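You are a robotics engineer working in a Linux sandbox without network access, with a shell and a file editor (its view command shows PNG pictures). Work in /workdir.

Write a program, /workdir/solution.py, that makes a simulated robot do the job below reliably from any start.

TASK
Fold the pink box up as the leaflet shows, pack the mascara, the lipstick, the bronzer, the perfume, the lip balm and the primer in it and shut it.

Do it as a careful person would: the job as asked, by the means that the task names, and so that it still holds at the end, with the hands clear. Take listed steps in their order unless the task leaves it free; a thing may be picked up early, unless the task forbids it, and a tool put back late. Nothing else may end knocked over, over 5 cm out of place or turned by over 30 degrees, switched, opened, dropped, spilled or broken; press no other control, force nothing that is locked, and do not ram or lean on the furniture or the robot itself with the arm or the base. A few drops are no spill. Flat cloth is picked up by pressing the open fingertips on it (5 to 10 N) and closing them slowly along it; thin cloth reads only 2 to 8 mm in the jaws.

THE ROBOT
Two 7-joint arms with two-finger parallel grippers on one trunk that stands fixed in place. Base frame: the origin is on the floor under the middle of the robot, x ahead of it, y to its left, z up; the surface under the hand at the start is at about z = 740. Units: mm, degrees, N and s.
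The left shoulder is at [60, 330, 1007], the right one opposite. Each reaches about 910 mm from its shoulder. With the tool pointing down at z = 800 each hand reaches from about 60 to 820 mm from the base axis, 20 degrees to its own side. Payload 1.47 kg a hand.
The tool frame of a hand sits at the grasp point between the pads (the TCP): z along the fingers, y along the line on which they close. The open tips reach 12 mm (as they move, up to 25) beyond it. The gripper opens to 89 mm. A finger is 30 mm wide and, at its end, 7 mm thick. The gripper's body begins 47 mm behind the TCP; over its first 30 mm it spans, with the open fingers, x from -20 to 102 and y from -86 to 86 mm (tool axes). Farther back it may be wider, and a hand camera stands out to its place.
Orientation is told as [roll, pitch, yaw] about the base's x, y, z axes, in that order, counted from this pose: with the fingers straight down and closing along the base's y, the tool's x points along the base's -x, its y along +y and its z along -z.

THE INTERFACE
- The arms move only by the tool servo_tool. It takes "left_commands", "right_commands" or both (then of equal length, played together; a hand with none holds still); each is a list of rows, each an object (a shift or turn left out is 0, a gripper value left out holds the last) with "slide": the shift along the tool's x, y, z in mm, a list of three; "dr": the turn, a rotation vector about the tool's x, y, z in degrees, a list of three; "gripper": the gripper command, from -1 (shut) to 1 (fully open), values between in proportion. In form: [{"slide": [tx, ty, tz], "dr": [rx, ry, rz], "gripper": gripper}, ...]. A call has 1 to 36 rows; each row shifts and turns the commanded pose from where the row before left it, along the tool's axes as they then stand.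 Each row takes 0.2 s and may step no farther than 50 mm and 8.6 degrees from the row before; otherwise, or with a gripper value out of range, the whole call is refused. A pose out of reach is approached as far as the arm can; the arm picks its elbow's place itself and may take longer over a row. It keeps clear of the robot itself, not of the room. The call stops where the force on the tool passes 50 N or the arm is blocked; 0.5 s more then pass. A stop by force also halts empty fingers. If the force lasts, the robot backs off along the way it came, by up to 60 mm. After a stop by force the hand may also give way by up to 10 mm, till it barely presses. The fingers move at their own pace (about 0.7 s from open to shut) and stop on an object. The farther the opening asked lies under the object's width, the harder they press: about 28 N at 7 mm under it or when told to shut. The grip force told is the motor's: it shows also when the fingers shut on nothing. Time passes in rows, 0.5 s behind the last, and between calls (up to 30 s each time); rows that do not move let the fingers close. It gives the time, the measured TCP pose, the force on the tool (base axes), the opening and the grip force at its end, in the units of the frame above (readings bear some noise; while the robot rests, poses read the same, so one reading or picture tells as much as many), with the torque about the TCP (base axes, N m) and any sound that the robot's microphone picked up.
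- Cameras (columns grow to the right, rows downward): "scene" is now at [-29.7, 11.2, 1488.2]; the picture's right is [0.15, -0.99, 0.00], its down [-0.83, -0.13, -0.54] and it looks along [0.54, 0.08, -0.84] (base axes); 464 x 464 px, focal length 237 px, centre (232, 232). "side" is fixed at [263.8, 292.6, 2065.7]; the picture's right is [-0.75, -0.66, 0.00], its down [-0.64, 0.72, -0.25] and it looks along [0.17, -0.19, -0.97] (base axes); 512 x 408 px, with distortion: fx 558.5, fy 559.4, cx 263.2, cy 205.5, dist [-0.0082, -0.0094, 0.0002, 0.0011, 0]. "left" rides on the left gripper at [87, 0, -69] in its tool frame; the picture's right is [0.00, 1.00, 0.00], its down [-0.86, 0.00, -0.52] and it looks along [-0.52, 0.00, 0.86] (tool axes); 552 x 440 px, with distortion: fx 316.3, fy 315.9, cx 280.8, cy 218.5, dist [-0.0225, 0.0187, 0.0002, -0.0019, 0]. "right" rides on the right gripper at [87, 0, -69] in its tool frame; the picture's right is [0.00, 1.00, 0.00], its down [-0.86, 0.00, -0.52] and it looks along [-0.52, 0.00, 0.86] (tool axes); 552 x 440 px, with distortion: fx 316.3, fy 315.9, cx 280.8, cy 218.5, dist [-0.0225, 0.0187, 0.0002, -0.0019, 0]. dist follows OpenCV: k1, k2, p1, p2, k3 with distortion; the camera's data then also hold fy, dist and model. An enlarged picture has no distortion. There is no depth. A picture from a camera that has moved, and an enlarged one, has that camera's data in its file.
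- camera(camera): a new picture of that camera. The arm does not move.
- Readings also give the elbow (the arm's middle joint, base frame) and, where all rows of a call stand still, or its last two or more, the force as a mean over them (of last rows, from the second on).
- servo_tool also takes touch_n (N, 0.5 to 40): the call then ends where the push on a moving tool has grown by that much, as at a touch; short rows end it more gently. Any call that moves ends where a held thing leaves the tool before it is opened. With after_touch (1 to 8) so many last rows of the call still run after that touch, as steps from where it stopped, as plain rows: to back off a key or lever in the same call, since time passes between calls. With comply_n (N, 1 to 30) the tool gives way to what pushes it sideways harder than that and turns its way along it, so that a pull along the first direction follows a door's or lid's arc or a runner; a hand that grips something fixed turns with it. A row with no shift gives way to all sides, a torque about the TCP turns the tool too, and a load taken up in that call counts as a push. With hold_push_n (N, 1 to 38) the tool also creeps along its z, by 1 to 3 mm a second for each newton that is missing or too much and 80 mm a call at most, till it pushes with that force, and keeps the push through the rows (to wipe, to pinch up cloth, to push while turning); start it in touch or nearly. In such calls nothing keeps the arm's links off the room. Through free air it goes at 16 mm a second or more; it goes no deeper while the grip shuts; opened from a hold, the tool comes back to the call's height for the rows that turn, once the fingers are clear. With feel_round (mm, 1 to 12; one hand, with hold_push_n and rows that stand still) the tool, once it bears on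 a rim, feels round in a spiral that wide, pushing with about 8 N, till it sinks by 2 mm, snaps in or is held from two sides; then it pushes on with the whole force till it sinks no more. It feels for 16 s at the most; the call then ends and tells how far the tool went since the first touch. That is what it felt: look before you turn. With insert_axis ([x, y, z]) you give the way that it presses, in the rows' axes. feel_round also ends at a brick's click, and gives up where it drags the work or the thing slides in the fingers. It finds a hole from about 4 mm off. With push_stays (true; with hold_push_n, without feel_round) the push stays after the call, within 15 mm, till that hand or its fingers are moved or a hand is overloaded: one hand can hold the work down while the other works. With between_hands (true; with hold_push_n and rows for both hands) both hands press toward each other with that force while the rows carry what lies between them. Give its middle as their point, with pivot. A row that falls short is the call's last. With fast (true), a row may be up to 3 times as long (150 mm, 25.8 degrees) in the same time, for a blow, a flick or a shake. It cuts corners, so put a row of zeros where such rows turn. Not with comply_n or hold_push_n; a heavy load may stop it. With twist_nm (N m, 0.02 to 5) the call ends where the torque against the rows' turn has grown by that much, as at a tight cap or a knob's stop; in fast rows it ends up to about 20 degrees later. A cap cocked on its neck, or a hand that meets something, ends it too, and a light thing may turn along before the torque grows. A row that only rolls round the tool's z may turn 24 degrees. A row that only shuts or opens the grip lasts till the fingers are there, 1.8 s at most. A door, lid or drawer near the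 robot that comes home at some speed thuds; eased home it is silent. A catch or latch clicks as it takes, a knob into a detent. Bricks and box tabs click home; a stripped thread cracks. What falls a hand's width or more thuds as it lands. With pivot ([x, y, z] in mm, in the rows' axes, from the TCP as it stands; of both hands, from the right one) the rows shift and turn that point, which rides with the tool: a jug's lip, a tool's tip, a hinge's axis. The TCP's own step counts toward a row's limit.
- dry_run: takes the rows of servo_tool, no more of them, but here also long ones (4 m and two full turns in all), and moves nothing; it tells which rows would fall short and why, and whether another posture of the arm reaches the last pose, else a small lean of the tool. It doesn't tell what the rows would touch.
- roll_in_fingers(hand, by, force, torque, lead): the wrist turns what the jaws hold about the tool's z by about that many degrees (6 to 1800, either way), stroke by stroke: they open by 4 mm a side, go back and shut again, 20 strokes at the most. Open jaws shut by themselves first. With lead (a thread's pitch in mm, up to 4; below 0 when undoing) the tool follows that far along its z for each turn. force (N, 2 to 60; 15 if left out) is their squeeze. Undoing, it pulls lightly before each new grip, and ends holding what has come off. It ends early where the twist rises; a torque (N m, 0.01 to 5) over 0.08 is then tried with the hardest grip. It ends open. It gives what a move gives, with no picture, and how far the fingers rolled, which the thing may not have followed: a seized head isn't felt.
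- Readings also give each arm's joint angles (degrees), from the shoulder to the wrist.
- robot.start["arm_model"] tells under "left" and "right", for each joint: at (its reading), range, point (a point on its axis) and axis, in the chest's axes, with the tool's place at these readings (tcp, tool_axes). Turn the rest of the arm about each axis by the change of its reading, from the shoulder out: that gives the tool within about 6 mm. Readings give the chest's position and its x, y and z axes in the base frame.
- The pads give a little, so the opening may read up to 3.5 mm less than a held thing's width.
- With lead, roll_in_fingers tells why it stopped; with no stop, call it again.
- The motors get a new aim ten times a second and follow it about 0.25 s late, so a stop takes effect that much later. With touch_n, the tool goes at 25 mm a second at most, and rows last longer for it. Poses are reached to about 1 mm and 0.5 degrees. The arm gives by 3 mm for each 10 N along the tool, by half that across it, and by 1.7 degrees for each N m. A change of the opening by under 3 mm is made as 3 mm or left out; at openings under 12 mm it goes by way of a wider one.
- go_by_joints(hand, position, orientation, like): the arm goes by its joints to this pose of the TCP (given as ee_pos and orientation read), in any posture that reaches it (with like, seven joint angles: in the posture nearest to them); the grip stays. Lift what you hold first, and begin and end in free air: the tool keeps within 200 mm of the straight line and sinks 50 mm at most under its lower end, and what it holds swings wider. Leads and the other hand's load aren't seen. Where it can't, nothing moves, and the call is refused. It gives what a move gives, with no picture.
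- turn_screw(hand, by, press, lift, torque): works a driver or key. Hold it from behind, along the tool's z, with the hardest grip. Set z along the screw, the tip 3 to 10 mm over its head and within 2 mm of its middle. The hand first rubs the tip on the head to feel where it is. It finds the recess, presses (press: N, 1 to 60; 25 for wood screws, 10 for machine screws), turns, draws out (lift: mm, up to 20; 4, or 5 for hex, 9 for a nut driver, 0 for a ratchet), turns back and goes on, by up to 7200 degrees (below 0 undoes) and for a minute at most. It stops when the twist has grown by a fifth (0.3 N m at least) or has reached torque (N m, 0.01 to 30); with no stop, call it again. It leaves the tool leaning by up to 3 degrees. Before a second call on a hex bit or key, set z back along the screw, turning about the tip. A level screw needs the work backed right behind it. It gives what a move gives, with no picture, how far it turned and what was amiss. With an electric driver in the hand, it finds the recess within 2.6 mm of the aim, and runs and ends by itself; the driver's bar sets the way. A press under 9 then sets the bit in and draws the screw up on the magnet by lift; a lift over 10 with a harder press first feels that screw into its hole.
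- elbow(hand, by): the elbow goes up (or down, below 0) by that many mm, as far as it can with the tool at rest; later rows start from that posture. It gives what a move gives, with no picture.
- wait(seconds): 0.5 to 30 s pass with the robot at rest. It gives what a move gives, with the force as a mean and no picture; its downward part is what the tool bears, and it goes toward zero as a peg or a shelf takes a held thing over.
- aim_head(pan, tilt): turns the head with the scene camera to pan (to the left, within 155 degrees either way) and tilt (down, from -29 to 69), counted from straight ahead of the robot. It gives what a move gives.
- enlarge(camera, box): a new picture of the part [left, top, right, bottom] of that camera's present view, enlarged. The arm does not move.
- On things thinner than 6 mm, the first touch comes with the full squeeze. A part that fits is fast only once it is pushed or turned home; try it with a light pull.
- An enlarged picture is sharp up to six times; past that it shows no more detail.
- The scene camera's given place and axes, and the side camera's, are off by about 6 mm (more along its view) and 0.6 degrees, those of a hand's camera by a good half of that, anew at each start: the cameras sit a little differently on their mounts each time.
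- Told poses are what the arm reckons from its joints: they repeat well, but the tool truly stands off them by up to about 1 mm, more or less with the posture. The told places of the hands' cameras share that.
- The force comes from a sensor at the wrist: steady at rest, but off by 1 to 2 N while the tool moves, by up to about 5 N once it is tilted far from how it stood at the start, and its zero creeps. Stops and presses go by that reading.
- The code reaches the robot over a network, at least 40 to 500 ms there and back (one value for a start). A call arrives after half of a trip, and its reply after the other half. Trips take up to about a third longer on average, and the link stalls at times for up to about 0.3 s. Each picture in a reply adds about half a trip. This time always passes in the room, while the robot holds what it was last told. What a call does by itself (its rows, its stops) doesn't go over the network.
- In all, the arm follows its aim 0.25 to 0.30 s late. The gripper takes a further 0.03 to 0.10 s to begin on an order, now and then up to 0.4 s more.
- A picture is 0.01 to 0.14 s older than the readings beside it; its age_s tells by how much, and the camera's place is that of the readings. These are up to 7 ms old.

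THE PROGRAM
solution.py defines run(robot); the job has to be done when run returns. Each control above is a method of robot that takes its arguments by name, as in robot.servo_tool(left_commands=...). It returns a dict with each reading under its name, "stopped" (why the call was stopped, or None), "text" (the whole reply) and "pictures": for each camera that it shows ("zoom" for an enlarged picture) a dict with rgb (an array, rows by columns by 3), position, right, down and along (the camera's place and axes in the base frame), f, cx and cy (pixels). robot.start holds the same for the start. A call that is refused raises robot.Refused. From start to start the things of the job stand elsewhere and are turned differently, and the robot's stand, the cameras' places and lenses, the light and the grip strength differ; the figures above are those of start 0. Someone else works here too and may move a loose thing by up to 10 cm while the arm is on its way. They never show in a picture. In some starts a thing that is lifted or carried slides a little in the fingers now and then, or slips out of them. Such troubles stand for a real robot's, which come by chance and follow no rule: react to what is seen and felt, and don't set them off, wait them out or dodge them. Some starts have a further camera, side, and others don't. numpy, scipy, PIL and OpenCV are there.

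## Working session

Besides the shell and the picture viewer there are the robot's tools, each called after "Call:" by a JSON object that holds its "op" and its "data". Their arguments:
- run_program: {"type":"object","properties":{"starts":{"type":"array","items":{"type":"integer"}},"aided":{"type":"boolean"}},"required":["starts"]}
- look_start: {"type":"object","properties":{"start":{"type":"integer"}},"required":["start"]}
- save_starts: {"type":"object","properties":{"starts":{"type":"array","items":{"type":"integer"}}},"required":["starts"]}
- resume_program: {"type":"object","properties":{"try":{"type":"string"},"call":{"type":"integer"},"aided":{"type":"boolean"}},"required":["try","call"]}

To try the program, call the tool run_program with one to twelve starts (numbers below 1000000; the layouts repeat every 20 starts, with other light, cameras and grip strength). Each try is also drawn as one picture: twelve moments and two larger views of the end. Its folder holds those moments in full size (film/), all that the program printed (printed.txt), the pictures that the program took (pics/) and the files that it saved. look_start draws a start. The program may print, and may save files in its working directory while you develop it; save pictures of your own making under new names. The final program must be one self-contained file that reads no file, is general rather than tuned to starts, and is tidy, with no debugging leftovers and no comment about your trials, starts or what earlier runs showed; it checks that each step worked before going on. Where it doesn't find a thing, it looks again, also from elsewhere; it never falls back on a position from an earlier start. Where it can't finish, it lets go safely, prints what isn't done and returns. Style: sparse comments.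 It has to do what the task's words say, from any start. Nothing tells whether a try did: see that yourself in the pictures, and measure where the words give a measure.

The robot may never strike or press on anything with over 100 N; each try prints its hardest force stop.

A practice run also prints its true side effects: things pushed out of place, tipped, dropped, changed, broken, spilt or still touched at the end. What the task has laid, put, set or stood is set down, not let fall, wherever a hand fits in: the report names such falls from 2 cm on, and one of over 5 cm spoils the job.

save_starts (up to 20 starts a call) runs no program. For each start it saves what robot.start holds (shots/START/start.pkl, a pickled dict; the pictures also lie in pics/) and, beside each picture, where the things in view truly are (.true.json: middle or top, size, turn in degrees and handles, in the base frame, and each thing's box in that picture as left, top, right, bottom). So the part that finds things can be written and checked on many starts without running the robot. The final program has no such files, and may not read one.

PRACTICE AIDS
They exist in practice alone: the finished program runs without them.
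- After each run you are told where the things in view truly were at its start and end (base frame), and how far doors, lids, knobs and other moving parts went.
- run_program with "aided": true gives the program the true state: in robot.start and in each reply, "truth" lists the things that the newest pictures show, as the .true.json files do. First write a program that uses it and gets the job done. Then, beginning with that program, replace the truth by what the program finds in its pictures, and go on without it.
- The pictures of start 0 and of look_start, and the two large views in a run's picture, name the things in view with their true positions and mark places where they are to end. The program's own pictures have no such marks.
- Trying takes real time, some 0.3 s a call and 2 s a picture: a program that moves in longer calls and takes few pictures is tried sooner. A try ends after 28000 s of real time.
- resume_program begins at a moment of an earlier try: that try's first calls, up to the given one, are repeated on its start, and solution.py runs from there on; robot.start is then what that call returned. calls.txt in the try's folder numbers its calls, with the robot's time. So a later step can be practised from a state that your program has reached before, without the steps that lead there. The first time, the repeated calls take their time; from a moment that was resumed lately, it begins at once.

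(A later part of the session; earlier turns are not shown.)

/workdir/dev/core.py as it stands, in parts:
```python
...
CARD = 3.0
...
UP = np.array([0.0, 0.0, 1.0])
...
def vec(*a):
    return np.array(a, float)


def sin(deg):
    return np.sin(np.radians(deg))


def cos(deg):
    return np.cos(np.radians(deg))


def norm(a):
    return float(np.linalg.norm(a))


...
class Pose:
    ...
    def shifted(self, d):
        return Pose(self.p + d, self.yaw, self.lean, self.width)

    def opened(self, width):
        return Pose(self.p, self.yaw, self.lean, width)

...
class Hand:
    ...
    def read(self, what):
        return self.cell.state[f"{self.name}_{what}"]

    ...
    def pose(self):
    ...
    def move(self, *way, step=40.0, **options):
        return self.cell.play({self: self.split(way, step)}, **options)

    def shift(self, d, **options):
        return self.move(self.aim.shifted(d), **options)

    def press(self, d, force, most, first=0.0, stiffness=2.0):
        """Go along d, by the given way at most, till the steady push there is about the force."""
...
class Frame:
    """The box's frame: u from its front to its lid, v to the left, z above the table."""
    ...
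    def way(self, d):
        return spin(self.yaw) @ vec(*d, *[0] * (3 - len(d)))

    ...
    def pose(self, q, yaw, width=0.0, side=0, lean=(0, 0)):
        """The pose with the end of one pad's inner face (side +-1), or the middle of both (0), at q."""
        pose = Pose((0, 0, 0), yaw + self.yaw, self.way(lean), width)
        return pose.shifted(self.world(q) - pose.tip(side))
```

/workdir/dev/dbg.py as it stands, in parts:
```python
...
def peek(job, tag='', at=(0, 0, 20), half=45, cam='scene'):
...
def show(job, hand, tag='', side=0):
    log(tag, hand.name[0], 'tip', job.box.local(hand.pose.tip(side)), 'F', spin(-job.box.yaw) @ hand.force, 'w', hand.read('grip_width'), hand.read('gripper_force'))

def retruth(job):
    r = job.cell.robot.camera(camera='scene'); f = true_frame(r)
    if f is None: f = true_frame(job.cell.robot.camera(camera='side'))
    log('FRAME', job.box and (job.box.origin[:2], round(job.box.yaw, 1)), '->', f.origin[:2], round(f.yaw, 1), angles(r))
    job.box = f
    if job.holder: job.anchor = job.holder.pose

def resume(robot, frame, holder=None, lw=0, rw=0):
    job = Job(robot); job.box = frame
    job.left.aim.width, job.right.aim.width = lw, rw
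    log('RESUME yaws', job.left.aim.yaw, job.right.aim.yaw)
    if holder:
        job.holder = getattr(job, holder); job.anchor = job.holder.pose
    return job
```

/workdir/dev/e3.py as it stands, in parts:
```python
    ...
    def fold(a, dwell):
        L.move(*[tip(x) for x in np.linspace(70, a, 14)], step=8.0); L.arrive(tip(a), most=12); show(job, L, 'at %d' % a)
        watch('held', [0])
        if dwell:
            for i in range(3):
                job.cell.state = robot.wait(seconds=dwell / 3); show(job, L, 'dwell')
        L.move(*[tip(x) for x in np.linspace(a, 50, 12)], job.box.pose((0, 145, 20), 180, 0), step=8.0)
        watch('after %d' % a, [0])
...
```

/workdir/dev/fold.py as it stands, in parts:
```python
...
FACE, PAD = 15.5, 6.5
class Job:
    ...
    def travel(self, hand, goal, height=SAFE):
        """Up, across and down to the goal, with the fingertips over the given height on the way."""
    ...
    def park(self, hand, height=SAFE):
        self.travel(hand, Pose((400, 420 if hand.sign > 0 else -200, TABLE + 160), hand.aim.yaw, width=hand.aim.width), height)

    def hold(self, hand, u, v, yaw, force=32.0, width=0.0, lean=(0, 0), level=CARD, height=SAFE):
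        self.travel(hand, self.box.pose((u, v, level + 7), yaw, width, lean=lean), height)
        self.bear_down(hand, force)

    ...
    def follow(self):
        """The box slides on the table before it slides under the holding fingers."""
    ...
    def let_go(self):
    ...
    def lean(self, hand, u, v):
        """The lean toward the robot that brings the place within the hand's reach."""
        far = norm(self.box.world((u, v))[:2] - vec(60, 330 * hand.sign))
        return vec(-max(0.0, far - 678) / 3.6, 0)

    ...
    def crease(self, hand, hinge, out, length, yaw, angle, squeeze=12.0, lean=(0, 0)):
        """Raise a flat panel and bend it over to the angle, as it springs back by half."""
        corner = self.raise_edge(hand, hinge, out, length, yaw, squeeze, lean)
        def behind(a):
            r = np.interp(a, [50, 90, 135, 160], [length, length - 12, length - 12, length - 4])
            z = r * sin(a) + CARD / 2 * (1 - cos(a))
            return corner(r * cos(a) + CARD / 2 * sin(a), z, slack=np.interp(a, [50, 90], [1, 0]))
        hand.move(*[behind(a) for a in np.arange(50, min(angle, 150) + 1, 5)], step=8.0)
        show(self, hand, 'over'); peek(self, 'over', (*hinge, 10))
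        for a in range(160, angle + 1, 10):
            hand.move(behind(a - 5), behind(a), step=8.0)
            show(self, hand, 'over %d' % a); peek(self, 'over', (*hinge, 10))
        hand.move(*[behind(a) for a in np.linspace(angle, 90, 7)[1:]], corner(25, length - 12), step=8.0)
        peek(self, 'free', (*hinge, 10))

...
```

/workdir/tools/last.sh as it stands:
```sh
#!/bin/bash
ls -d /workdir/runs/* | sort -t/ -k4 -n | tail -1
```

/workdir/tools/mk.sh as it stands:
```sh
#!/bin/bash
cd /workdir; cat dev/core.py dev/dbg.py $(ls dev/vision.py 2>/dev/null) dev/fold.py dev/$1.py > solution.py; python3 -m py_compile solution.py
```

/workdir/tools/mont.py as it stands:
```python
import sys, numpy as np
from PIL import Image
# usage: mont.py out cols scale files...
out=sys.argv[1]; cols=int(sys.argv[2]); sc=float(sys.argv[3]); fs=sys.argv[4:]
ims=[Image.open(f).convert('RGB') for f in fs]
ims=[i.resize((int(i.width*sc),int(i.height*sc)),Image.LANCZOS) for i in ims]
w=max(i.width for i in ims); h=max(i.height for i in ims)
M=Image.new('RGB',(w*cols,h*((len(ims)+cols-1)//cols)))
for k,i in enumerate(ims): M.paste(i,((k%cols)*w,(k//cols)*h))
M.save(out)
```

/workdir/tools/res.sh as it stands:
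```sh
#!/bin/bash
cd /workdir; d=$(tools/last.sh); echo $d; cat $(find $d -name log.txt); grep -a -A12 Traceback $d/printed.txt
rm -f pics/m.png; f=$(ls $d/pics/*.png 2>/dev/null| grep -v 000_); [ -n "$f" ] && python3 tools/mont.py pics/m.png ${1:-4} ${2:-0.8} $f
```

Call:
{"op": "resume_program", "data": {"try": "051_start0", "call": 372, "aided": true}}

```text
start 0: the program ran to its end; ended at 669 s after 43 calls; force stops 0; side effects: sample box lid is still touched; picture: runs/053_start0/film.png
truly, at the start (base frame, mm): pink box middle [430.0, 180.0, 741.0], turned -91.0 degrees; mascara middle [505.0, -78.0, 757.0], turned -105.0 degrees; pink box inside top [431.0, 180.0, 743.0], turned -91.0 degrees; lipstick middle [582.0, -86.0, 758.0], turned -105.0 degrees; bronzer middle [425.0, -30.0, 757.0], turned -105.0 degrees; perfume middle [558.0, -177.0, 761.0], turned -105.0 degrees; lip balm middle [460.0, -163.0, 758.0], turned -105.0 degrees; primer middle [398.0, -122.0, 760.0], turned -105.0 degrees; pink box right side middle [428.0, 57.0, 741.0], turned to 0.0 degrees (shut 90.0, open 0.0); pink box back wall middle [523.0, 179.0, 741.0], turned to -0.0 degrees (shut 90.0, open 0.0); pink box right back ear middle [521.0, 56.0, 741.0], turned to 0.0 degrees (shut 90.0, open 0.0); pink box front wall middle [336.0, 181.0, 741.0], turned to -0.0 degrees (shut 90.0, open 0.0); pink box right front ear middle [333.0, 58.0, 741.0], turned to 0.0 degrees (shut 90.0, open 0.0); pink box wall top middle [311.0, 181.0, 741.0], turned to -0.0 degrees (shut 90.0, open 0.0); small work board middle [486.0, -104.0, 744.0], turned -105.0 degrees; pink box inner wall middle [287.0, 181.0, 741.0], turned to -0.0 degrees (shut 90.0, open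 0.0)
truly, at the end (base frame, mm): pink box middle [400.0, 224.0, 741.0], turned -87.0 degrees; mascara middle [434.0, 266.0, 752.0], turned -87.0 degrees; pink box inside top [401.0, 224.0, 743.0], turned -87.0 degrees; lipstick middle [439.0, 176.0, 753.0], turned -87.0 degrees; bronzer middle [385.0, 159.0, 752.0], turned -87.0 degrees; perfume middle [381.0, 210.0, 756.0], turned 3.0 degrees; lip balm middle [381.0, 251.0, 753.0], turned -87.0 degrees; primer middle [378.0, 294.0, 755.0], turned -87.0 degrees; pink box lid flap middle [342.0, 221.0, 804.0], turned to 90.1 degrees (shut 90.0, open 0.0); pink box lid middle [411.0, 225.0, 803.0], turned to 78.9 degrees (shut 90.0, open 0.0); pink box wall top middle [331.0, 220.0, 785.0], turned to 85.4 degrees (shut 90.0, open 0.0); pink box left lid wing middle [398.0, 321.0, 788.0], turned to 89.6 degrees (shut 90.0, open 0.0); pink box inner wall middle [335.0, 221.0, 764.0], turned to 93.6 degrees (shut 90.0, open 0.0); pink box front wall middle [328.0, 220.0, 763.0], turned to 89.3 degrees (shut 90.0, open 0.0); pink box left side middle [394.0, 326.0, 763.0], turned to 89.4 degrees (shut 90.0, open 0.0); pink box right lid wing middle [409.0, 128.0, 788.0], turned to 90.4 degrees (shut 90.0, open 0.0)
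truly, parts that move: pink box right side turns from 90 (shut) to 0 (open) degrees: 0 at the start, 0 to 89.6 on the way, 89.6 at the end; pink box back wall turns from 90 (shut) to 0 (open) degrees: -0 at the start, -0 to 40.2 on the way, 40.1 at the end; pink box right back ear turns from 90 (shut) to 0 (open) degrees: 0 at the start, 0 to 89.3 on the way, 89.3 at the end; pink box front wall turns from 90 (shut) to 0 (open) degrees: -0 at the start, -0 to 89.3 on the way, 89.3 at the end; pink box right front ear turns from 90 (shut) to 0 (open) degrees: 0 at the start, 0 to 0 on the way, 0 at the end; pink box wall top turns from 90 (shut) to 0 (open) degrees: -0 at the start, -0 to 85.4 on the way, 85.4 at the end; pink box inner wall turns from 90 (shut) to 0 (open) degrees: -0 at the start, -0 to 93.6 on the way, 93.6 at the end; pink box left lid wing turns from 90 (shut) to 0 (open) degrees: 89.7 at the start, 89.6 to 89.7 on the way, 89.6 at the end
```

```bash
cd /workdir && tools/res.sh 5 0.7
```

```text
/workdir/runs/053_start0
RESUME yaws 180.10008726650693 -86.90008726650692
horn r tip [-72.6 -51.4  45.1] F [-0.9 -2.4  6.8] w 0.0 17.9
FRAME (array([399., 223.]), 2.9) -> [400. 224.] 2.9 bwall=40 fwall=89 innerwall=94 Llidwing=90 Lside=89 Rbear=89 Rside=90 walltop=85
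horn r tip [-73.7 -52.4  45.1] F [-0.9 -2.4  6.8] w 0.0 17.9
up l tip [ 62.4  39.3 151.9] F [ 0.7 -0.3  0.3] w 0.0 22.9
SEE up t=637 fwall=89 innerwall=94 Llidwing=90 lid=19 lidflap=88 Rlidwing=90 Rside=90 walltop=85 [([400.0, 224.0, 741.0], -87.0, 0)]
lid 115 l tip [ 39.3  40.2 151.4] F [ 1.1 -0.3  0.5] w 0.0 22.9
 r tip [-73.7 -52.1  45.1] F [-1.  -2.3  7. ] w 0.0 18.2
SEE lid t=639 fwall=89 innerwall=94 Llidwing=90 lid=24 lidflap=88 Rlidwing=90 Rside=90 walltop=85 [([400.0, 224.0, 741.0], -87.0, 0)]
lid 130 l tip [ 12.7  39.4 135.2] F [1.9 0.7 0.2] w 0.0 22.3
 r tip [-73.7 -52.1  45.1] F [-1.1 -1.9  7.3] w 0.0 18.6
SEE lid t=641 fwall=89 innerwall=94 Llidwing=90 lid=39 lidflap=88 Rlidwing=90 Rside=90 walltop=85 [([400.0, 224.0, 742.0], -87.0, 0)]
lid 145 l tip [ -8.9  39.8 112.4] F [1.1 0.5 0.6] w 0.0 22.3
 r tip [-73.7 -52.1  45.1] F [-1.1 -2.   6.9] w 0.0 18.5
SEE lid t=642 fwall=89 innerwall=94 Llidwing=90 lid=54 lidflap=88 Rlidwing=90 Rside=90 walltop=85 [([400.0, 224.0, 741.0], -87.0, 0)]
lid 158 l tip [-20.5  40.   90.6] F [2.3 0.3 2.3] w 0.0 22.5
 r tip [-73.8 -52.   45. ] F [-1.1 -1.7  6.7] w 0.0 19.7
SEE lid t=644 fwall=89 innerwall=94 Llidwing=90 lid=67 lidflap=95 Rlidwing=90 Rside=90 walltop=85 [([400.0, 224.0, 742.0], -87.0, 0)]
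lid 164 l tip [-25.9  39.8  77.9] F [0.6 0.3 1.4] w 0.0 21.9
 r tip [-73.9 -52.   45.1] F [-1.1 -1.6  6.6] w 0.0 18.8
SEE lid t=645 fwall=89 innerwall=94 Llidwing=90 Lside=89 lid=73 lidflap=105 Rlidwing=90 walltop=85 [([399.0, 224.0, 741.0], -87.0, 0)]
lid 168 l tip [-27.7  39.8  70.4] F [1.2 0.4 2. ] w 0.0 21.7
 r tip [-73.9 -52.   45.1] F [-1.3 -1.7  6.7] w 0.0 18.8
SEE lid t=646 fwall=89 innerwall=94 Llidwing=90 Lside=89 lid=77 lidflap=106 Rlidwing=90 walltop=85 [([399.0, 224.0, 741.0], -87.0, 0)]
lid 172 l tip [-28.1  39.6  63.2] F [2.3 0.3 2.5] w 0.0 21.9
 r tip [-74.1 -52.   45. ] F [-1.3 -1.5  6.4] w 0.0 21.5
SEE lid t=647 fwall=89 innerwall=94 Llidwing=90 Lside=89 lid=81 lidflap=108 Rlidwing=90 walltop=85 [([399.0, 224.0, 741.0], -87.0, 0)]
lid 175 l tip [-30.5  40.2  57.3] F [0.8 0.6 0.9] w 0.0 22.2
SEE lid t=650 fwall=89 innerwall=94 Lbear=90 Llidwing=90 Lside=89 lid=84 lidflap=95 walltop=85 [([400.0, 224.0, 741.0], -87.0, 0)]
lid 178 l tip [-31.2  40.2  51. ] F [0.2 0.4 0.9] w 0.0 22.3
SEE lid t=652 fwall=89 innerwall=94 Lbear=90 Llidwing=90 Lside=89 lid=87 lidflap=93 walltop=85 [([400.0, 224.0, 741.0], -87.0, 0)]
lid 180 l tip [-31.   40.3  47.2] F [ 0.2 -0.2  1.2] w 0.0 22.0
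SEE lid t=653 fwall=89 innerwall=94 Lbear=90 Llidwing=90 Lside=89 lid=89 lidflap=91 walltop=85 [([400.0, 224.0, 741.0], -87.0, 0)]
lid 181 l tip [-31.   40.   45.6] F [0.1 0.3 1.6] w 0.0 22.4
SEE lid t=654 fwall=89 innerwall=94 Lbear=90 Llidwing=90 Lside=89 lid=90 lidflap=90 walltop=85 [([400.0, 224.0, 741.0], -87.0, 0)]
lid 182 l tip [-30.8  39.9  43.6] F [-0.1  0.4  1.6] w 0.0 22.7
SEE lid t=654 fwall=89 innerwall=94 Lbear=90 Llidwing=90 Lside=89 lid=91 lidflap=90 walltop=85 [([400.0, 224.0, 741.0], -87.0, 0)]
lid 183 l tip [-30.9  40.1  41.4] F [-0.2  0.1  2.3] w 0.0 22.0
SEE lid t=655 fwall=89 innerwall=94 Lbear=90 Llidwing=90 Lside=89 lid=92 lidflap=90 walltop=85 [([400.0, 224.0, 741.0], -87.0, 0)]
SEE free t=658 fwall=89 innerwall=94 Llidwing=90 Lside=89 lid=79 lidflap=90 Rlidwing=90 walltop=85 [([400.0, 224.0, 741.0], -87.0, 0)]
SEE free t=658 fwall=89 innerwall=94 Llidwing=90 Lside=89 lid=79 lidflap=90 Rlidwing=90 walltop=85 [([400.0, 224.0, 741.0], -87.0, 0)]
```

View /workdir/pics/m.png

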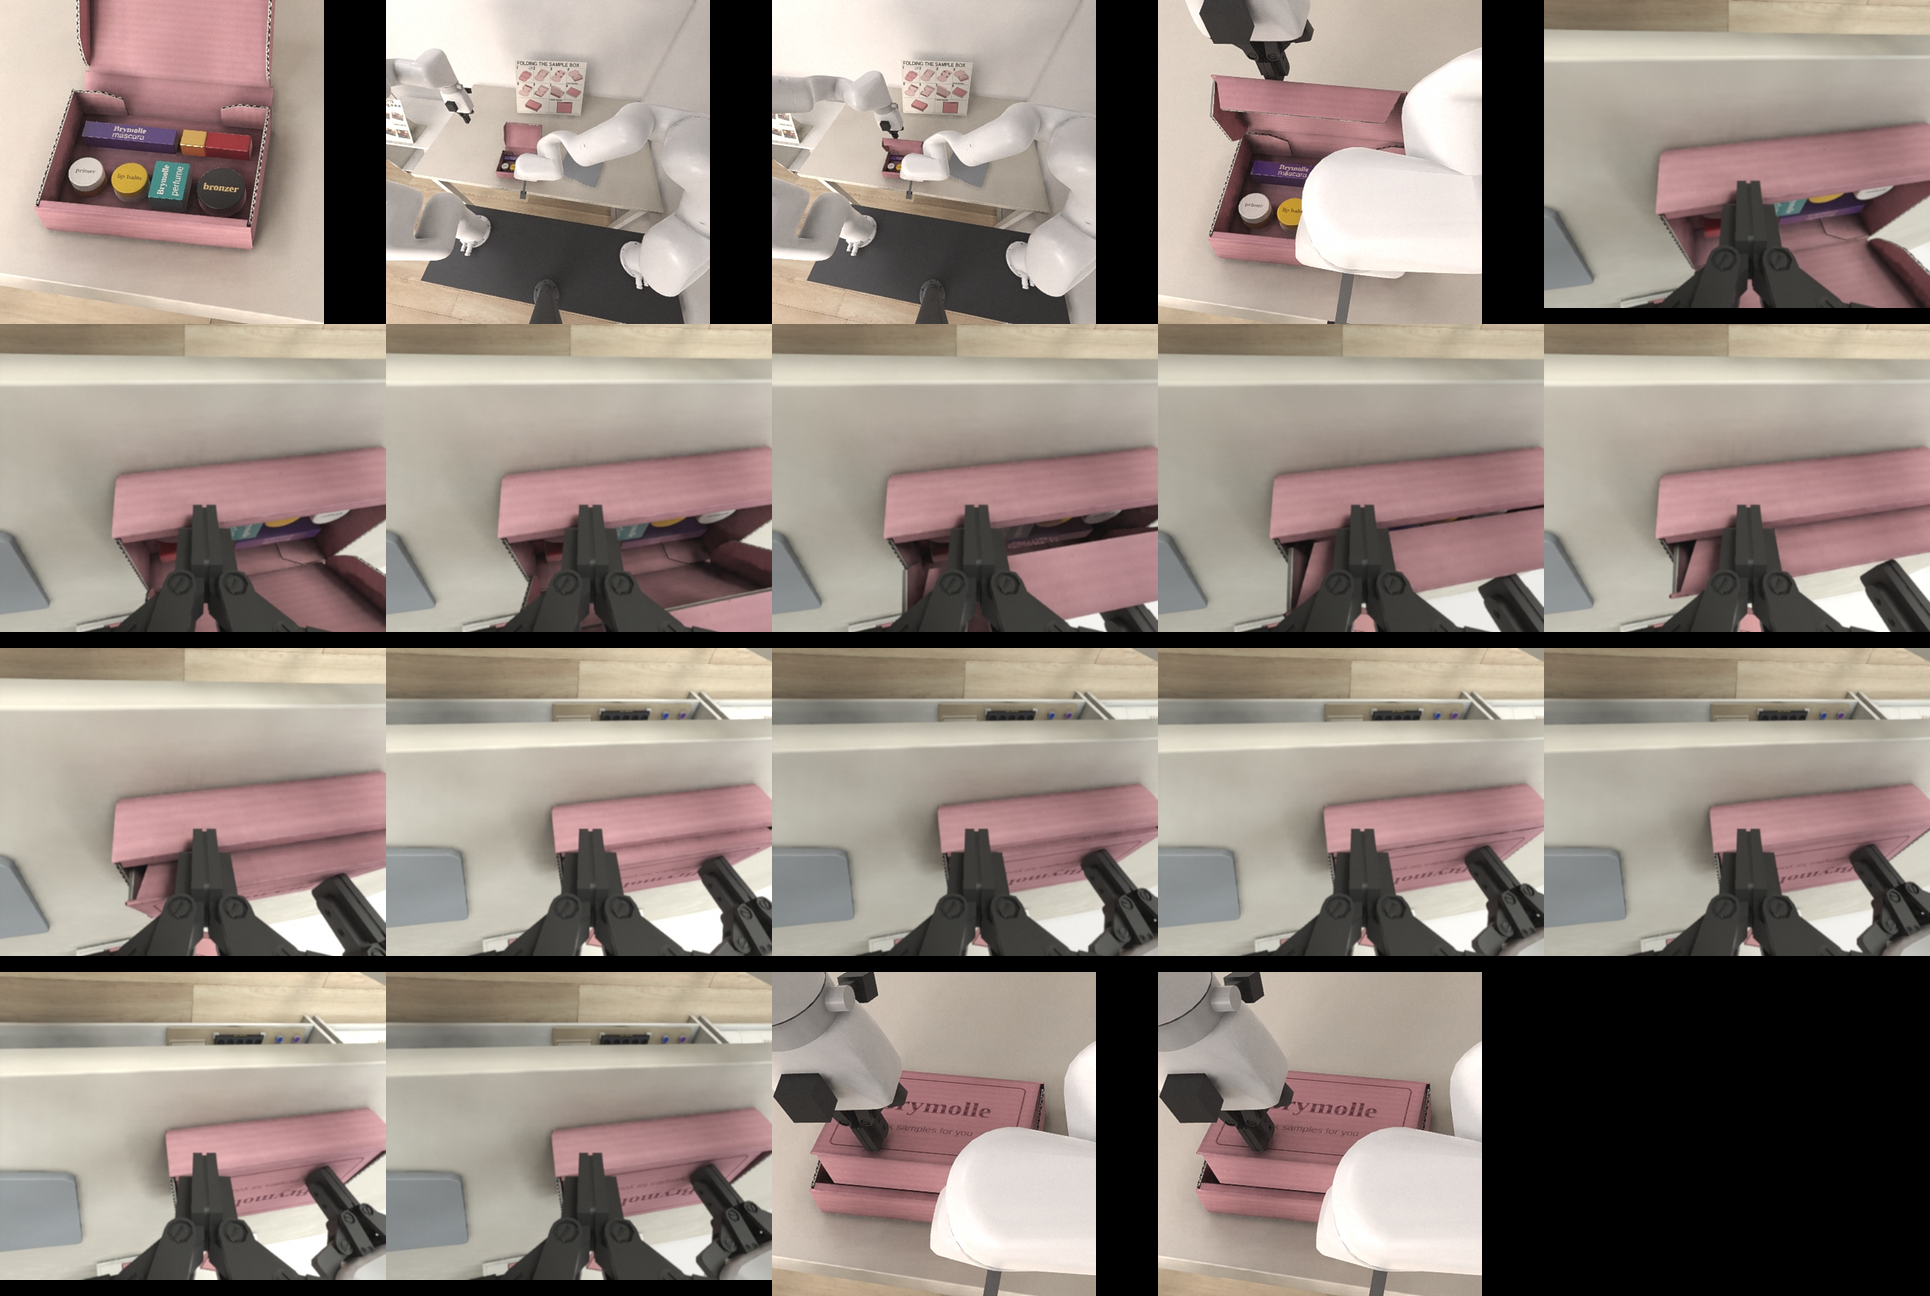

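```bash
cd /workdir && tail -8 runs/053_start0/calls.txt; cat > dev/e11.py <<'EOF'

def run(robot):
    job = resume(robot, Frame(400, 224, 2.9), None, 0, 0)
    L, R = job.left, job.right
    L.zero = np.array(L.read('wrist_force')) - (0, 0, 2.3)
    job.park(R)
    for i in range(8):
        L.shift(-2.5 * UP); show(job, L, 'down'); peek(job, 'lid', (0, 0, 40), 45)
        if norm(L.force) > 22: break
    L.shift(25 * UP, step=3.0)
    peek(job, 'free', (0, 0, 40), 45)
    L.shift(80 * UP, step=4.0)
    peek(job, 'free', (0, 0, 40), 45)
EOF
tools/mk.sh e11
```

```text
408 654.5 s servo_tool
409 654.5 s camera
410 655.3 s servo_tool
411 655.4 s camera
412 658.0 s servo_tool
413 658.1 s enlarge
414 668.6 s wait
415 668.7 s enlarge
```

Call:
{"op": "resume_program", "data": {"try": "053_start0", "call": 411, "aided": true}}

```text
start 0: the program ran to its end; ended at 670 s after 14 calls; force stops 0; side effects: sample box flap is still touched; picture: runs/054_start0/film.png
truly, at the start (base frame, mm): pink box middle [430.0, 180.0, 741.0], turned -91.0 degrees; mascara middle [505.0, -78.0, 757.0], turned -105.0 degrees; pink box inside top [431.0, 180.0, 743.0], turned -91.0 degrees; lipstick middle [582.0, -86.0, 758.0], turned -105.0 degrees; bronzer middle [425.0, -30.0, 757.0], turned -105.0 degrees; perfume middle [558.0, -177.0, 761.0], turned -105.0 degrees; lip balm middle [460.0, -163.0, 758.0], turned -105.0 degrees; primer middle [398.0, -122.0, 760.0], turned -105.0 degrees; pink box right side middle [428.0, 57.0, 741.0], turned to 0.0 degrees (shut 90.0, open 0.0); pink box back wall middle [523.0, 179.0, 741.0], turned to -0.0 degrees (shut 90.0, open 0.0); pink box right back ear middle [521.0, 56.0, 741.0], turned to 0.0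 degrees (shut 90.0, open 0.0); pink box front wall middle [336.0, 181.0, 741.0], turned to -0.0 degrees (shut 90.0, open 0.0); pink box right front ear middle [333.0, 58.0, 741.0], turned to 0.0 degrees (shut 90.0, open 0.0); pink box wall top middle [311.0, 181.0, 741.0], turned to -0.0 degrees (shut 90.0, open 0.0); small work board middle [486.0, -104.0, 744.0], turned -105.0 degrees; pink box inner wall middle [287.0, 181.0, 741.0], turned to -0.0 degrees (shut 90.0, open 0.0)
truly, at the end (base frame, mm): pink box middle [400.0, 224.0, 741.0], turned -87.0 degrees; mascara middle [434.0, 266.0, 752.0], turned -87.0 degrees; pink box inside top [402.0, 224.0, 743.0], turned -87.0 degrees; lipstick middle [439.0, 176.0, 753.0], turned -87.0 degrees; bronzer middle [385.0, 159.0, 752.0], turned -87.0 degrees; perfume middle [381.0, 209.0, 756.0], turned 3.0 degrees; lip balm middle [381.0, 251.0, 753.0], turned -87.0 degrees; primer middle [378.0, 294.0, 755.0], turned -87.0 degrees; pink box lid flap middle [373.0, 223.0, 862.0], turned to 90.1 degrees (shut 90.0, open 0.0); pink box lid middle [434.0, 226.0, 829.0], turned to 61.3 degrees (shut 90.0, open 0.0); pink box left lid wing middle [415.0, 322.0, 819.0], turned to 89.5 degrees (shut 90.0, open 0.0); pink box wall top middle [331.0, 220.0, 785.0], turned to 85.4 degrees (shut 90.0, open 0.0); pink box inner wall middle [335.0, 221.0, 764.0], turned to 93.6 degrees (shut 90.0, open 0.0); pink box front wall middle [328.0, 220.0, 763.0], turned to 89.3 degrees (shut 90.0, open 0.0); pink box left side middle [394.0, 326.0, 763.0], turned to 89.7 degrees (shut 90.0, open 0.0); pink box right lid wing middle [426.0, 129.0, 819.0], turned to 90.2 degrees (shut 90.0, open 0.0)
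truly, parts that move: pink box right side turns from 90 (shut) to 0 (open) degrees: 0 at the start, 0 to 89.6 on the way, 89.6 at the end; pink box back wall turns from 90 (shut) to 0 (open) degrees: -0 at the start, -0 to 40.2 on the way, 40.1 at the end; pink box right back ear turns from 90 (shut) to 0 (open) degrees: 0 at the start, 0 to 89.3 on the way, 89.3 at the end; pink box front wall turns from 90 (shut) to 0 (open) degrees: -0 at the start, -0 to 89.3 on the way, 89.3 at the end; pink box right front ear turns from 90 (shut) to 0 (open) degrees: 0 at the start, 0 to 0 on the way, 0 at the end; pink box wall top turns from 90 (shut) to 0 (open) degrees: -0 at the start, -0 to 85.4 on the way, 85.4 at the end; pink box inner wall turns from 90 (shut) to 0 (open) degrees: -0 at the start, -0 to 93.6 on the way, 93.6 at the end; pink box left lid wing turns from 90 (shut) to 0 (open) degrees: 89.7 at the start, 89.5 to 89.7 on the way, 89.5 at the end
```

```bash
cd /workdir && tools/res.sh 5 0.8
```

```text
/workdir/runs/054_start0
RESUME yaws 183.0 2.9123528306887465
down l tip [-30.4  40.   41. ] F [-0.9  1.1  8.2] w 0.0 22.2
SEE lid t=660 fwall=89 innerwall=94 Lbear=90 Llidwing=90 Lside=89 lid=93 lidflap=89 walltop=85 [([400.0, 224.0, 741.0], -87.0, 0)]
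down l tip [-30.   40.1  40.8] F [-2.5  1.9 13.8] w 0.0 22.0
SEE lid t=661 fwall=89 innerwall=94 Lbear=90 Llidwing=90 Lside=89 lid=94 lidflap=88 walltop=85 [([400.0, 224.0, 741.0], -87.0, 0)]
down l tip [-28.8  40.   40.5] F [-4.3  2.8 19.5] w 0.0 22.0
SEE lid t=662 fwall=89 innerwall=94 Lbear=89 Llidwing=90 Lside=90 lid=95 lidflap=86 walltop=85 [([400.0, 224.0, 741.0], -87.0, 0)]
down l tip [-28.3  40.   40.3] F [-6.2  4.4 28. ] w 0.0 21.9
SEE lid t=662 fwall=89 innerwall=94 Lbear=89 Llidwing=90 Lside=90 lid=96 lidflap=86 walltop=85 [([400.0, 224.0, 741.0], -87.0, 0)]
SEE free t=665 fwall=89 innerwall=94 Lbear=89 Llidwing=90 Lside=90 lid=89 lidflap=89 walltop=85 [([400.0, 224.0, 741.0], -87.0, 0)]
SEE free t=670 fwall=89 innerwall=94 Llidwing=90 Lside=90 lid=61 lidflap=90 Rlidwing=90 walltop=85 [([400.0, 224.0, 741.0], -87.0, 0)]
```

View /workdir/pics/m.png

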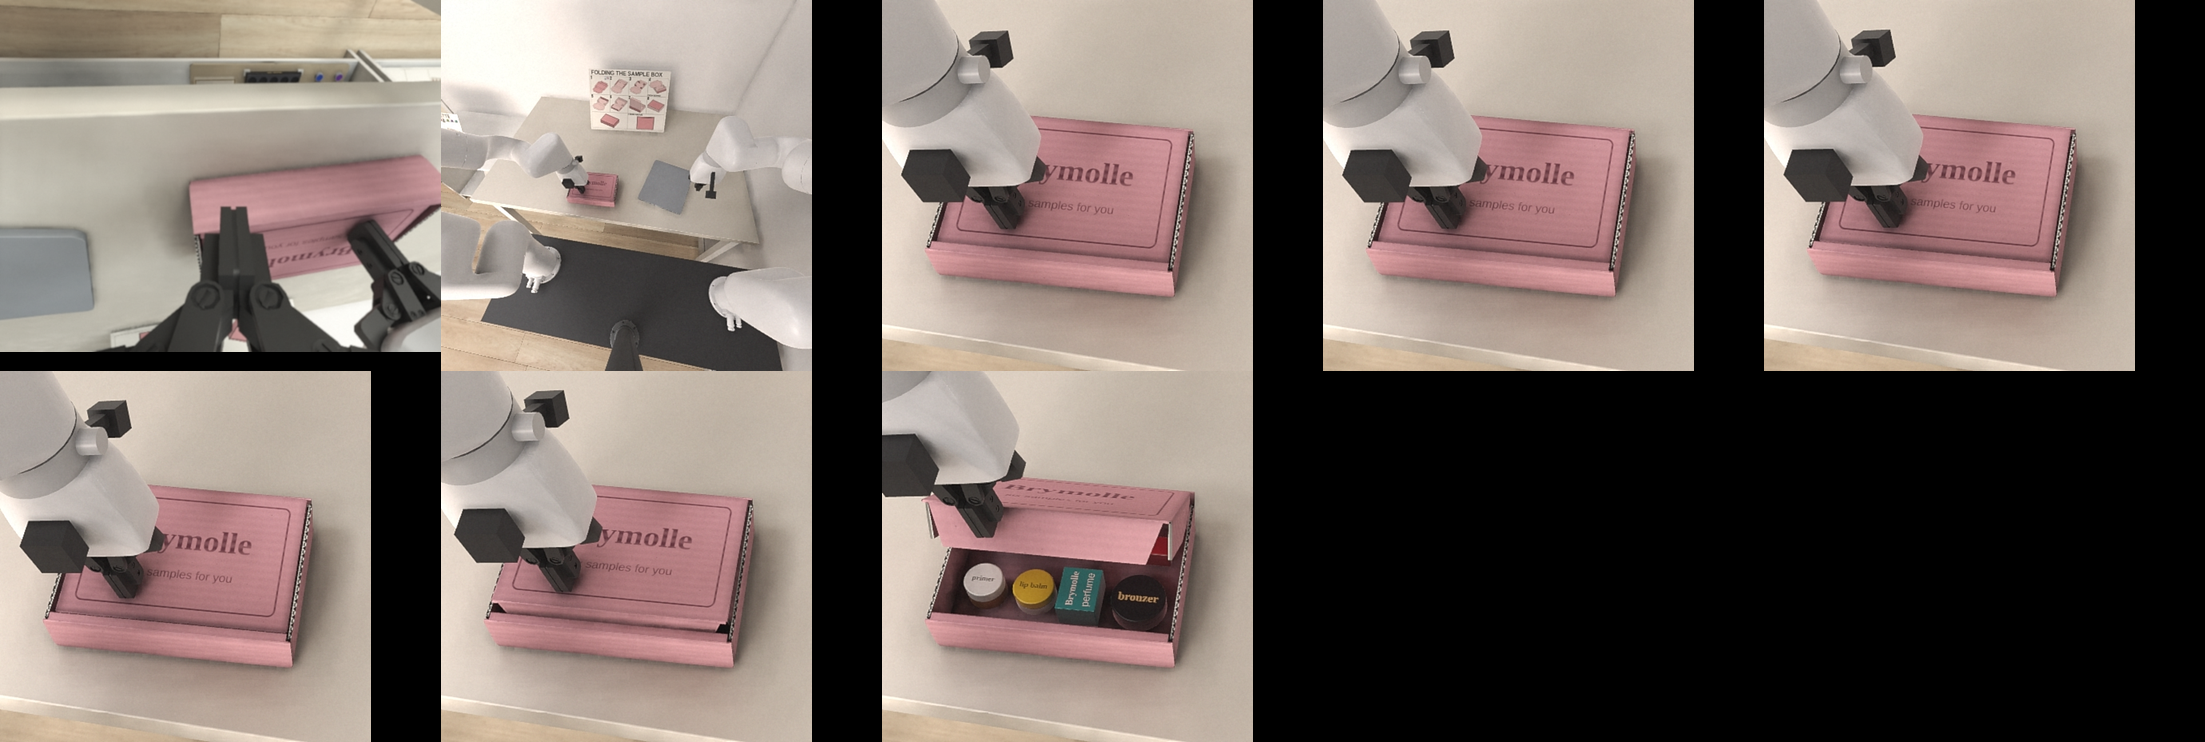

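```bash
cd /workdir && python3 - <<'EOF'
s=open('dev/fold.py').read()
s=s.replace("hand.move(*[behind(a) for a in np.linspace(angle, 90, 7)[1:]], corner(25, length - 12), step=8.0)","hand.move(*[behind(a) for a in np.linspace(angle, 90, 7)[1:]], corner(length, length - 8), step=8.0)")
open('dev/fold.py','w').write(s)
EOF
cat > dev/e12.py <<'EOF'

def run(robot):
    job = resume(robot, Frame(455, 221, 0.7), 'left', 0, 0)
    L, R = job.left, job.right
    job.let_go()
    job.travel(L, job.box.pose((200, 200, 120), 180))
    retruth(job)
    job.travel(R, job.box.pose((0, -101, 25), -180, 30), 100)
    R.move(*[R.aim.opened(0)] * 3)
    R.shift(vec(-53, 0, 0), step=10.0)
    R.move(*[R.aim.opened(30)] * 3)
    job.box.origin[0] -= 53
    job.hold(R, 190, -30, -180, lean=(-12, -20), level=CARD + 2)
    retruth(job)
    job.crease(L, (247, 30), (1, 0), 33, 180, 95, lean=job.lean(L, 300, 30) + (0, 10))
    job.let_go()
    job.travel(L, job.box.pose((300, 40, 60), 180), 60)
    job.hold(R, -20, -30, 0, lean=(-22, -8), level=CARD + 7)
    retruth(job)
    def corner(r, z):
        return job.box.pose((71.5 + r + FACE, 10, z), 180)
    job.travel(L, corner(205, 4), 60)
    L.move(corner(180, 4), step=5); show(job, L, 'flap')
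    L.press(job.box.way((-1, 0)), 11, 12); show(job, L, 'squeezed'); peek(job, 'squeezed', (200, 0, 20), 50)
    give = L.aim.p - corner(177, 0).p; give[2] = 0
    def at(a):
        r = np.interp(a, [45, 60, 75, 90, 105, 120, 130], [177, 175, 170, 160, 152, 148, 146])
        return corner(r * cos(a), r * sin(a) + np.interp(a, [0, 45], [4, 0])).shifted(give * np.interp(a, [45, 65], [1, 0]))
    for a in (15, 30, 45, 60, 75, 90, 103):
        L.move(at(a - 12), at(a - 9), at(a - 6), at(a - 3), at(a), step=10.0); job.follow(); show(job, L, 'arc %d' % a); peek(job, 'arc', (100, 0, 80), 60)
    L.move(*[at(b).shifted(job.box.way((8, 0, 0))) for b in range(a, 54, -10)], corner(160, 130), step=15.0)
    peek(job, 'free', (80, 0, 80), 60)
    job.let_go()
    job.park(R)
    retruth(job)
EOF
tools/mk.sh e12
```

```text
(no output)
```

Call:
{"op": "resume_program", "data": {"try": "044_start0", "call": 241, "aided": true}}

```text
start 0: the program crashed; ended at 435 s after 47 calls; force stops 0; side effects: sample box lid is still touched; picture: runs/055_start0/film.png
truly, at the start (base frame, mm): pink box middle [430.0, 180.0, 741.0], turned -91.0 degrees; mascara middle [505.0, -78.0, 757.0], turned -105.0 degrees; pink box inside top [431.0, 180.0, 743.0], turned -91.0 degrees; lipstick middle [582.0, -86.0, 758.0], turned -105.0 degrees; bronzer middle [425.0, -30.0, 757.0], turned -105.0 degrees; perfume middle [558.0, -177.0, 761.0], turned -105.0 degrees; lip balm middle [460.0, -163.0, 758.0], turned -105.0 degrees; primer middle [398.0, -122.0, 760.0], turned -105.0 degrees; pink box right side middle [428.0, 57.0, 741.0], turned to 0.0 degrees (shut 90.0, open 0.0); pink box back wall middle [523.0, 179.0, 741.0], turned to -0.0 degrees (shut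 90.0, open 0.0); pink box right back ear middle [521.0, 56.0, 741.0], turned to 0.0 degrees (shut 90.0, open 0.0); pink box front wall middle [336.0, 181.0, 741.0], turned to -0.0 degrees (shut 90.0, open 0.0); pink box right front ear middle [333.0, 58.0, 741.0], turned to 0.0 degrees (shut 90.0, open 0.0); pink box wall top middle [311.0, 181.0, 741.0], turned to -0.0 degrees (shut 90.0, open 0.0); small work board middle [486.0, -104.0, 744.0], turned -105.0 degrees; pink box inner wall middle [287.0, 181.0, 741.0], turned to -0.0 degrees (shut 90.0, open 0.0)
truly, at the end (base frame, mm): pink box middle [394.0, 216.0, 742.0], turned -86.0 degrees; mascara middle [505.0, -78.0, 757.0], turned -105.0 degrees; pink box inside top [395.0, 216.0, 743.0], turned -86.0 degrees; lipstick middle [582.0, -86.0, 758.0], turned -105.0 degrees; bronzer middle [425.0, -30.0, 757.0], turned -105.0 degrees; perfume middle [558.0, -177.0, 761.0], turned -105.0 degrees; lip balm middle [460.0, -163.0, 758.0], turned -105.0 degrees; primer middle [398.0, -122.0, 760.0], turned -105.0 degrees; pink box lid middle [574.0, 230.0, 741.0], turned to 0.0 degrees (shut 90.0, open 0.0); pink box right lid wing middle [585.0, 134.0, 758.0], turned to 90.4 degrees (shut 90.0, open 0.0); pink box lid flap middle [658.0, 237.0, 742.0], turned to 0.6 degrees (shut 90.0, open 0.0); pink box back wall middle [487.0, 223.0, 741.0], turned to -0.1 degrees (shut 90.0, open 0.0); pink box right back ear middle [468.0, 144.0, 763.0], turned to 89.2 degrees (shut 90.0, open 0.0); pink box left lid wing middle [569.0, 327.0, 758.0], turned to 89.7 degrees (shut 90.0, open 0.0); pink box left back ear middle [456.0, 299.0, 763.0], turned to 88.7 degrees (shut 90.0, open 0.0); pink box right side middle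 [401.0, 115.0, 763.0], turned to 89.0 degrees (shut 90.0, open 0.0)
truly, parts that move: pink box right side turns from 90 (shut) to 0 (open) degrees: 0 at the start, 0 to 89.1 on the way, 89 at the end; pink box back wall turns from 90 (shut) to 0 (open) degrees: -0 at the start, -0.1 to -0 on the way, -0.1 at the end; pink box right back ear turns from 90 (shut) to 0 (open) degrees: 0 at the start, 0 to 89.2 on the way, 89.2 at the end; pink box front wall turns from 90 (shut) to 0 (open) degrees: -0 at the start, -0 to 89.3 on the way, 89.3 at the end; pink box right front ear turns from 90 (shut) to 0 (open) degrees: 0 at the start, 0 to 0 on the way, 0 at the end; pink box wall top turns from 90 (shut) to 0 (open) degrees: -0 at the start, -0 to 85.4 on the way, 85.4 at the end; pink box inner wall turns from 90 (shut) to 0 (open) degrees: -0 at the start, -0 to -0 on the way, -0 at the end; pink box left lid wing turns from 90 (shut) to 0 (open) degrees: 89.7 at the start, 89.7 to 89.7 on the way, 89.7 at the end
Traceback (most recent call last):
  File "solution.py", line 482, in run
    job.crease(L, (247, 30), (1, 0), 33, 180, 95, lean=job.lean(L, 300, 30) + (0, 10))
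    ~~~~~~~~~~^^^^^^^^^^^^^^^^^^^^^^^^^^^^^^^^^^^^^^^^^^^^^^^^^^^^^^^^^^^^^^^^^^^^^^^^
  File "solution.py", line 402, in crease
    corner = self.raise_edge(hand, hinge, out, length, yaw, squeeze, lean)
  File "solution.py", line 398, in raise_edge
    raise Failed("a panel would not come up")
<run_path>.Failed: a panel would not come up
```

```bash
cd /workdir && tools/res.sh 5 0.7; tail -1 runs/055_start0/calls.txt
```

```text
/workdir/runs/055_start0
RESUME yaws 270.59930185677973 -269.80000000000007
FRAME (array([455., 221.]), 0.7) -> [450. 220.] 0.7 bwall=-0 Lbear=89 Llidwing=90 lid=0 lidflap=0 Rbear=89 Rlidwing=90 Rside=89
hold r tip [190.2 -29.5   5.8] F [-4.9 -5.2 25.2] w 0.0 22.5
FRAME (array([400. , 222.8]), 0.7) -> [399. 223.] 0.7 bwall=-0 Lbear=89 Llidwing=90 lid=0 lidflap=0 Rbear=89 Rlidwing=90 Rside=89
table l tip [301.2  29.9   0.6] F [-1.2  0.7  3.4] w 0.0 21.8
edge l tip [297.4  30.4   0.8] F [10.7 -1.3  0.1] w 0.0 22.0
felt 1.9483925880678612
lifted l tip [282.   29.2  20.9] F [-0.4 -0.2 -0.4] w 0.0 22.0
table l tip [301.7  31.1   0.7] F [-0.5  0.5  3.9] w 0.0 22.4
edge l tip [296.7  31.9   1.3] F [12.5  0.1  0.1] w 0.0 21.5
felt 1.1830613565374506
lifted l tip [280.8  30.9  21.2] F [0.  0.3 0.2] w 0.0 22.3
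table l tip [301.7  29.2   0.5] F [ 0.6 -0.2  2. ] w 0.0 21.9
edge l tip [295.3  30.8   1.5] F [13.5 -0.1  0. ] w 0.0 22.3
felt -0.17063232548713358
lifted l tip [279.7  28.9  22.4] F [-0.1  0.2  0. ] w 0.0 22.9
table l tip [302.1  29.1   0.5] F [-0.4  0.   4.2] w 0.0 22.3
edge l tip [294.   31.1   1.9] F [14.7 -0.6  0.1] w 0.0 21.9
felt -1.4758552724945844
lifted l tip [276.7  27.9  22.7] F [ 0.1 -0.1  0.2] w 0.0 22.6
Traceback (most recent call last):
  File "solution.py", line 482, in run
    job.crease(L, (247, 30), (1, 0), 33, 180, 95, lean=job.lean(L, 300, 30) + (0, 10))
    ~~~~~~~~~~^^^^^^^^^^^^^^^^^^^^^^^^^^^^^^^^^^^^^^^^^^^^^^^^^^^^^^^^^^^^^^^^^^^^^^^^
  File "solution.py", line 402, in crease
    corner = self.raise_edge(hand, hinge, out, length, yaw, squeeze, lean)
  File "solution.py", line 398, in raise_edge
    raise Failed("a panel would not come up")
<run_path>.Failed: a panel would not come up
288 434.6 s servo_tool
```

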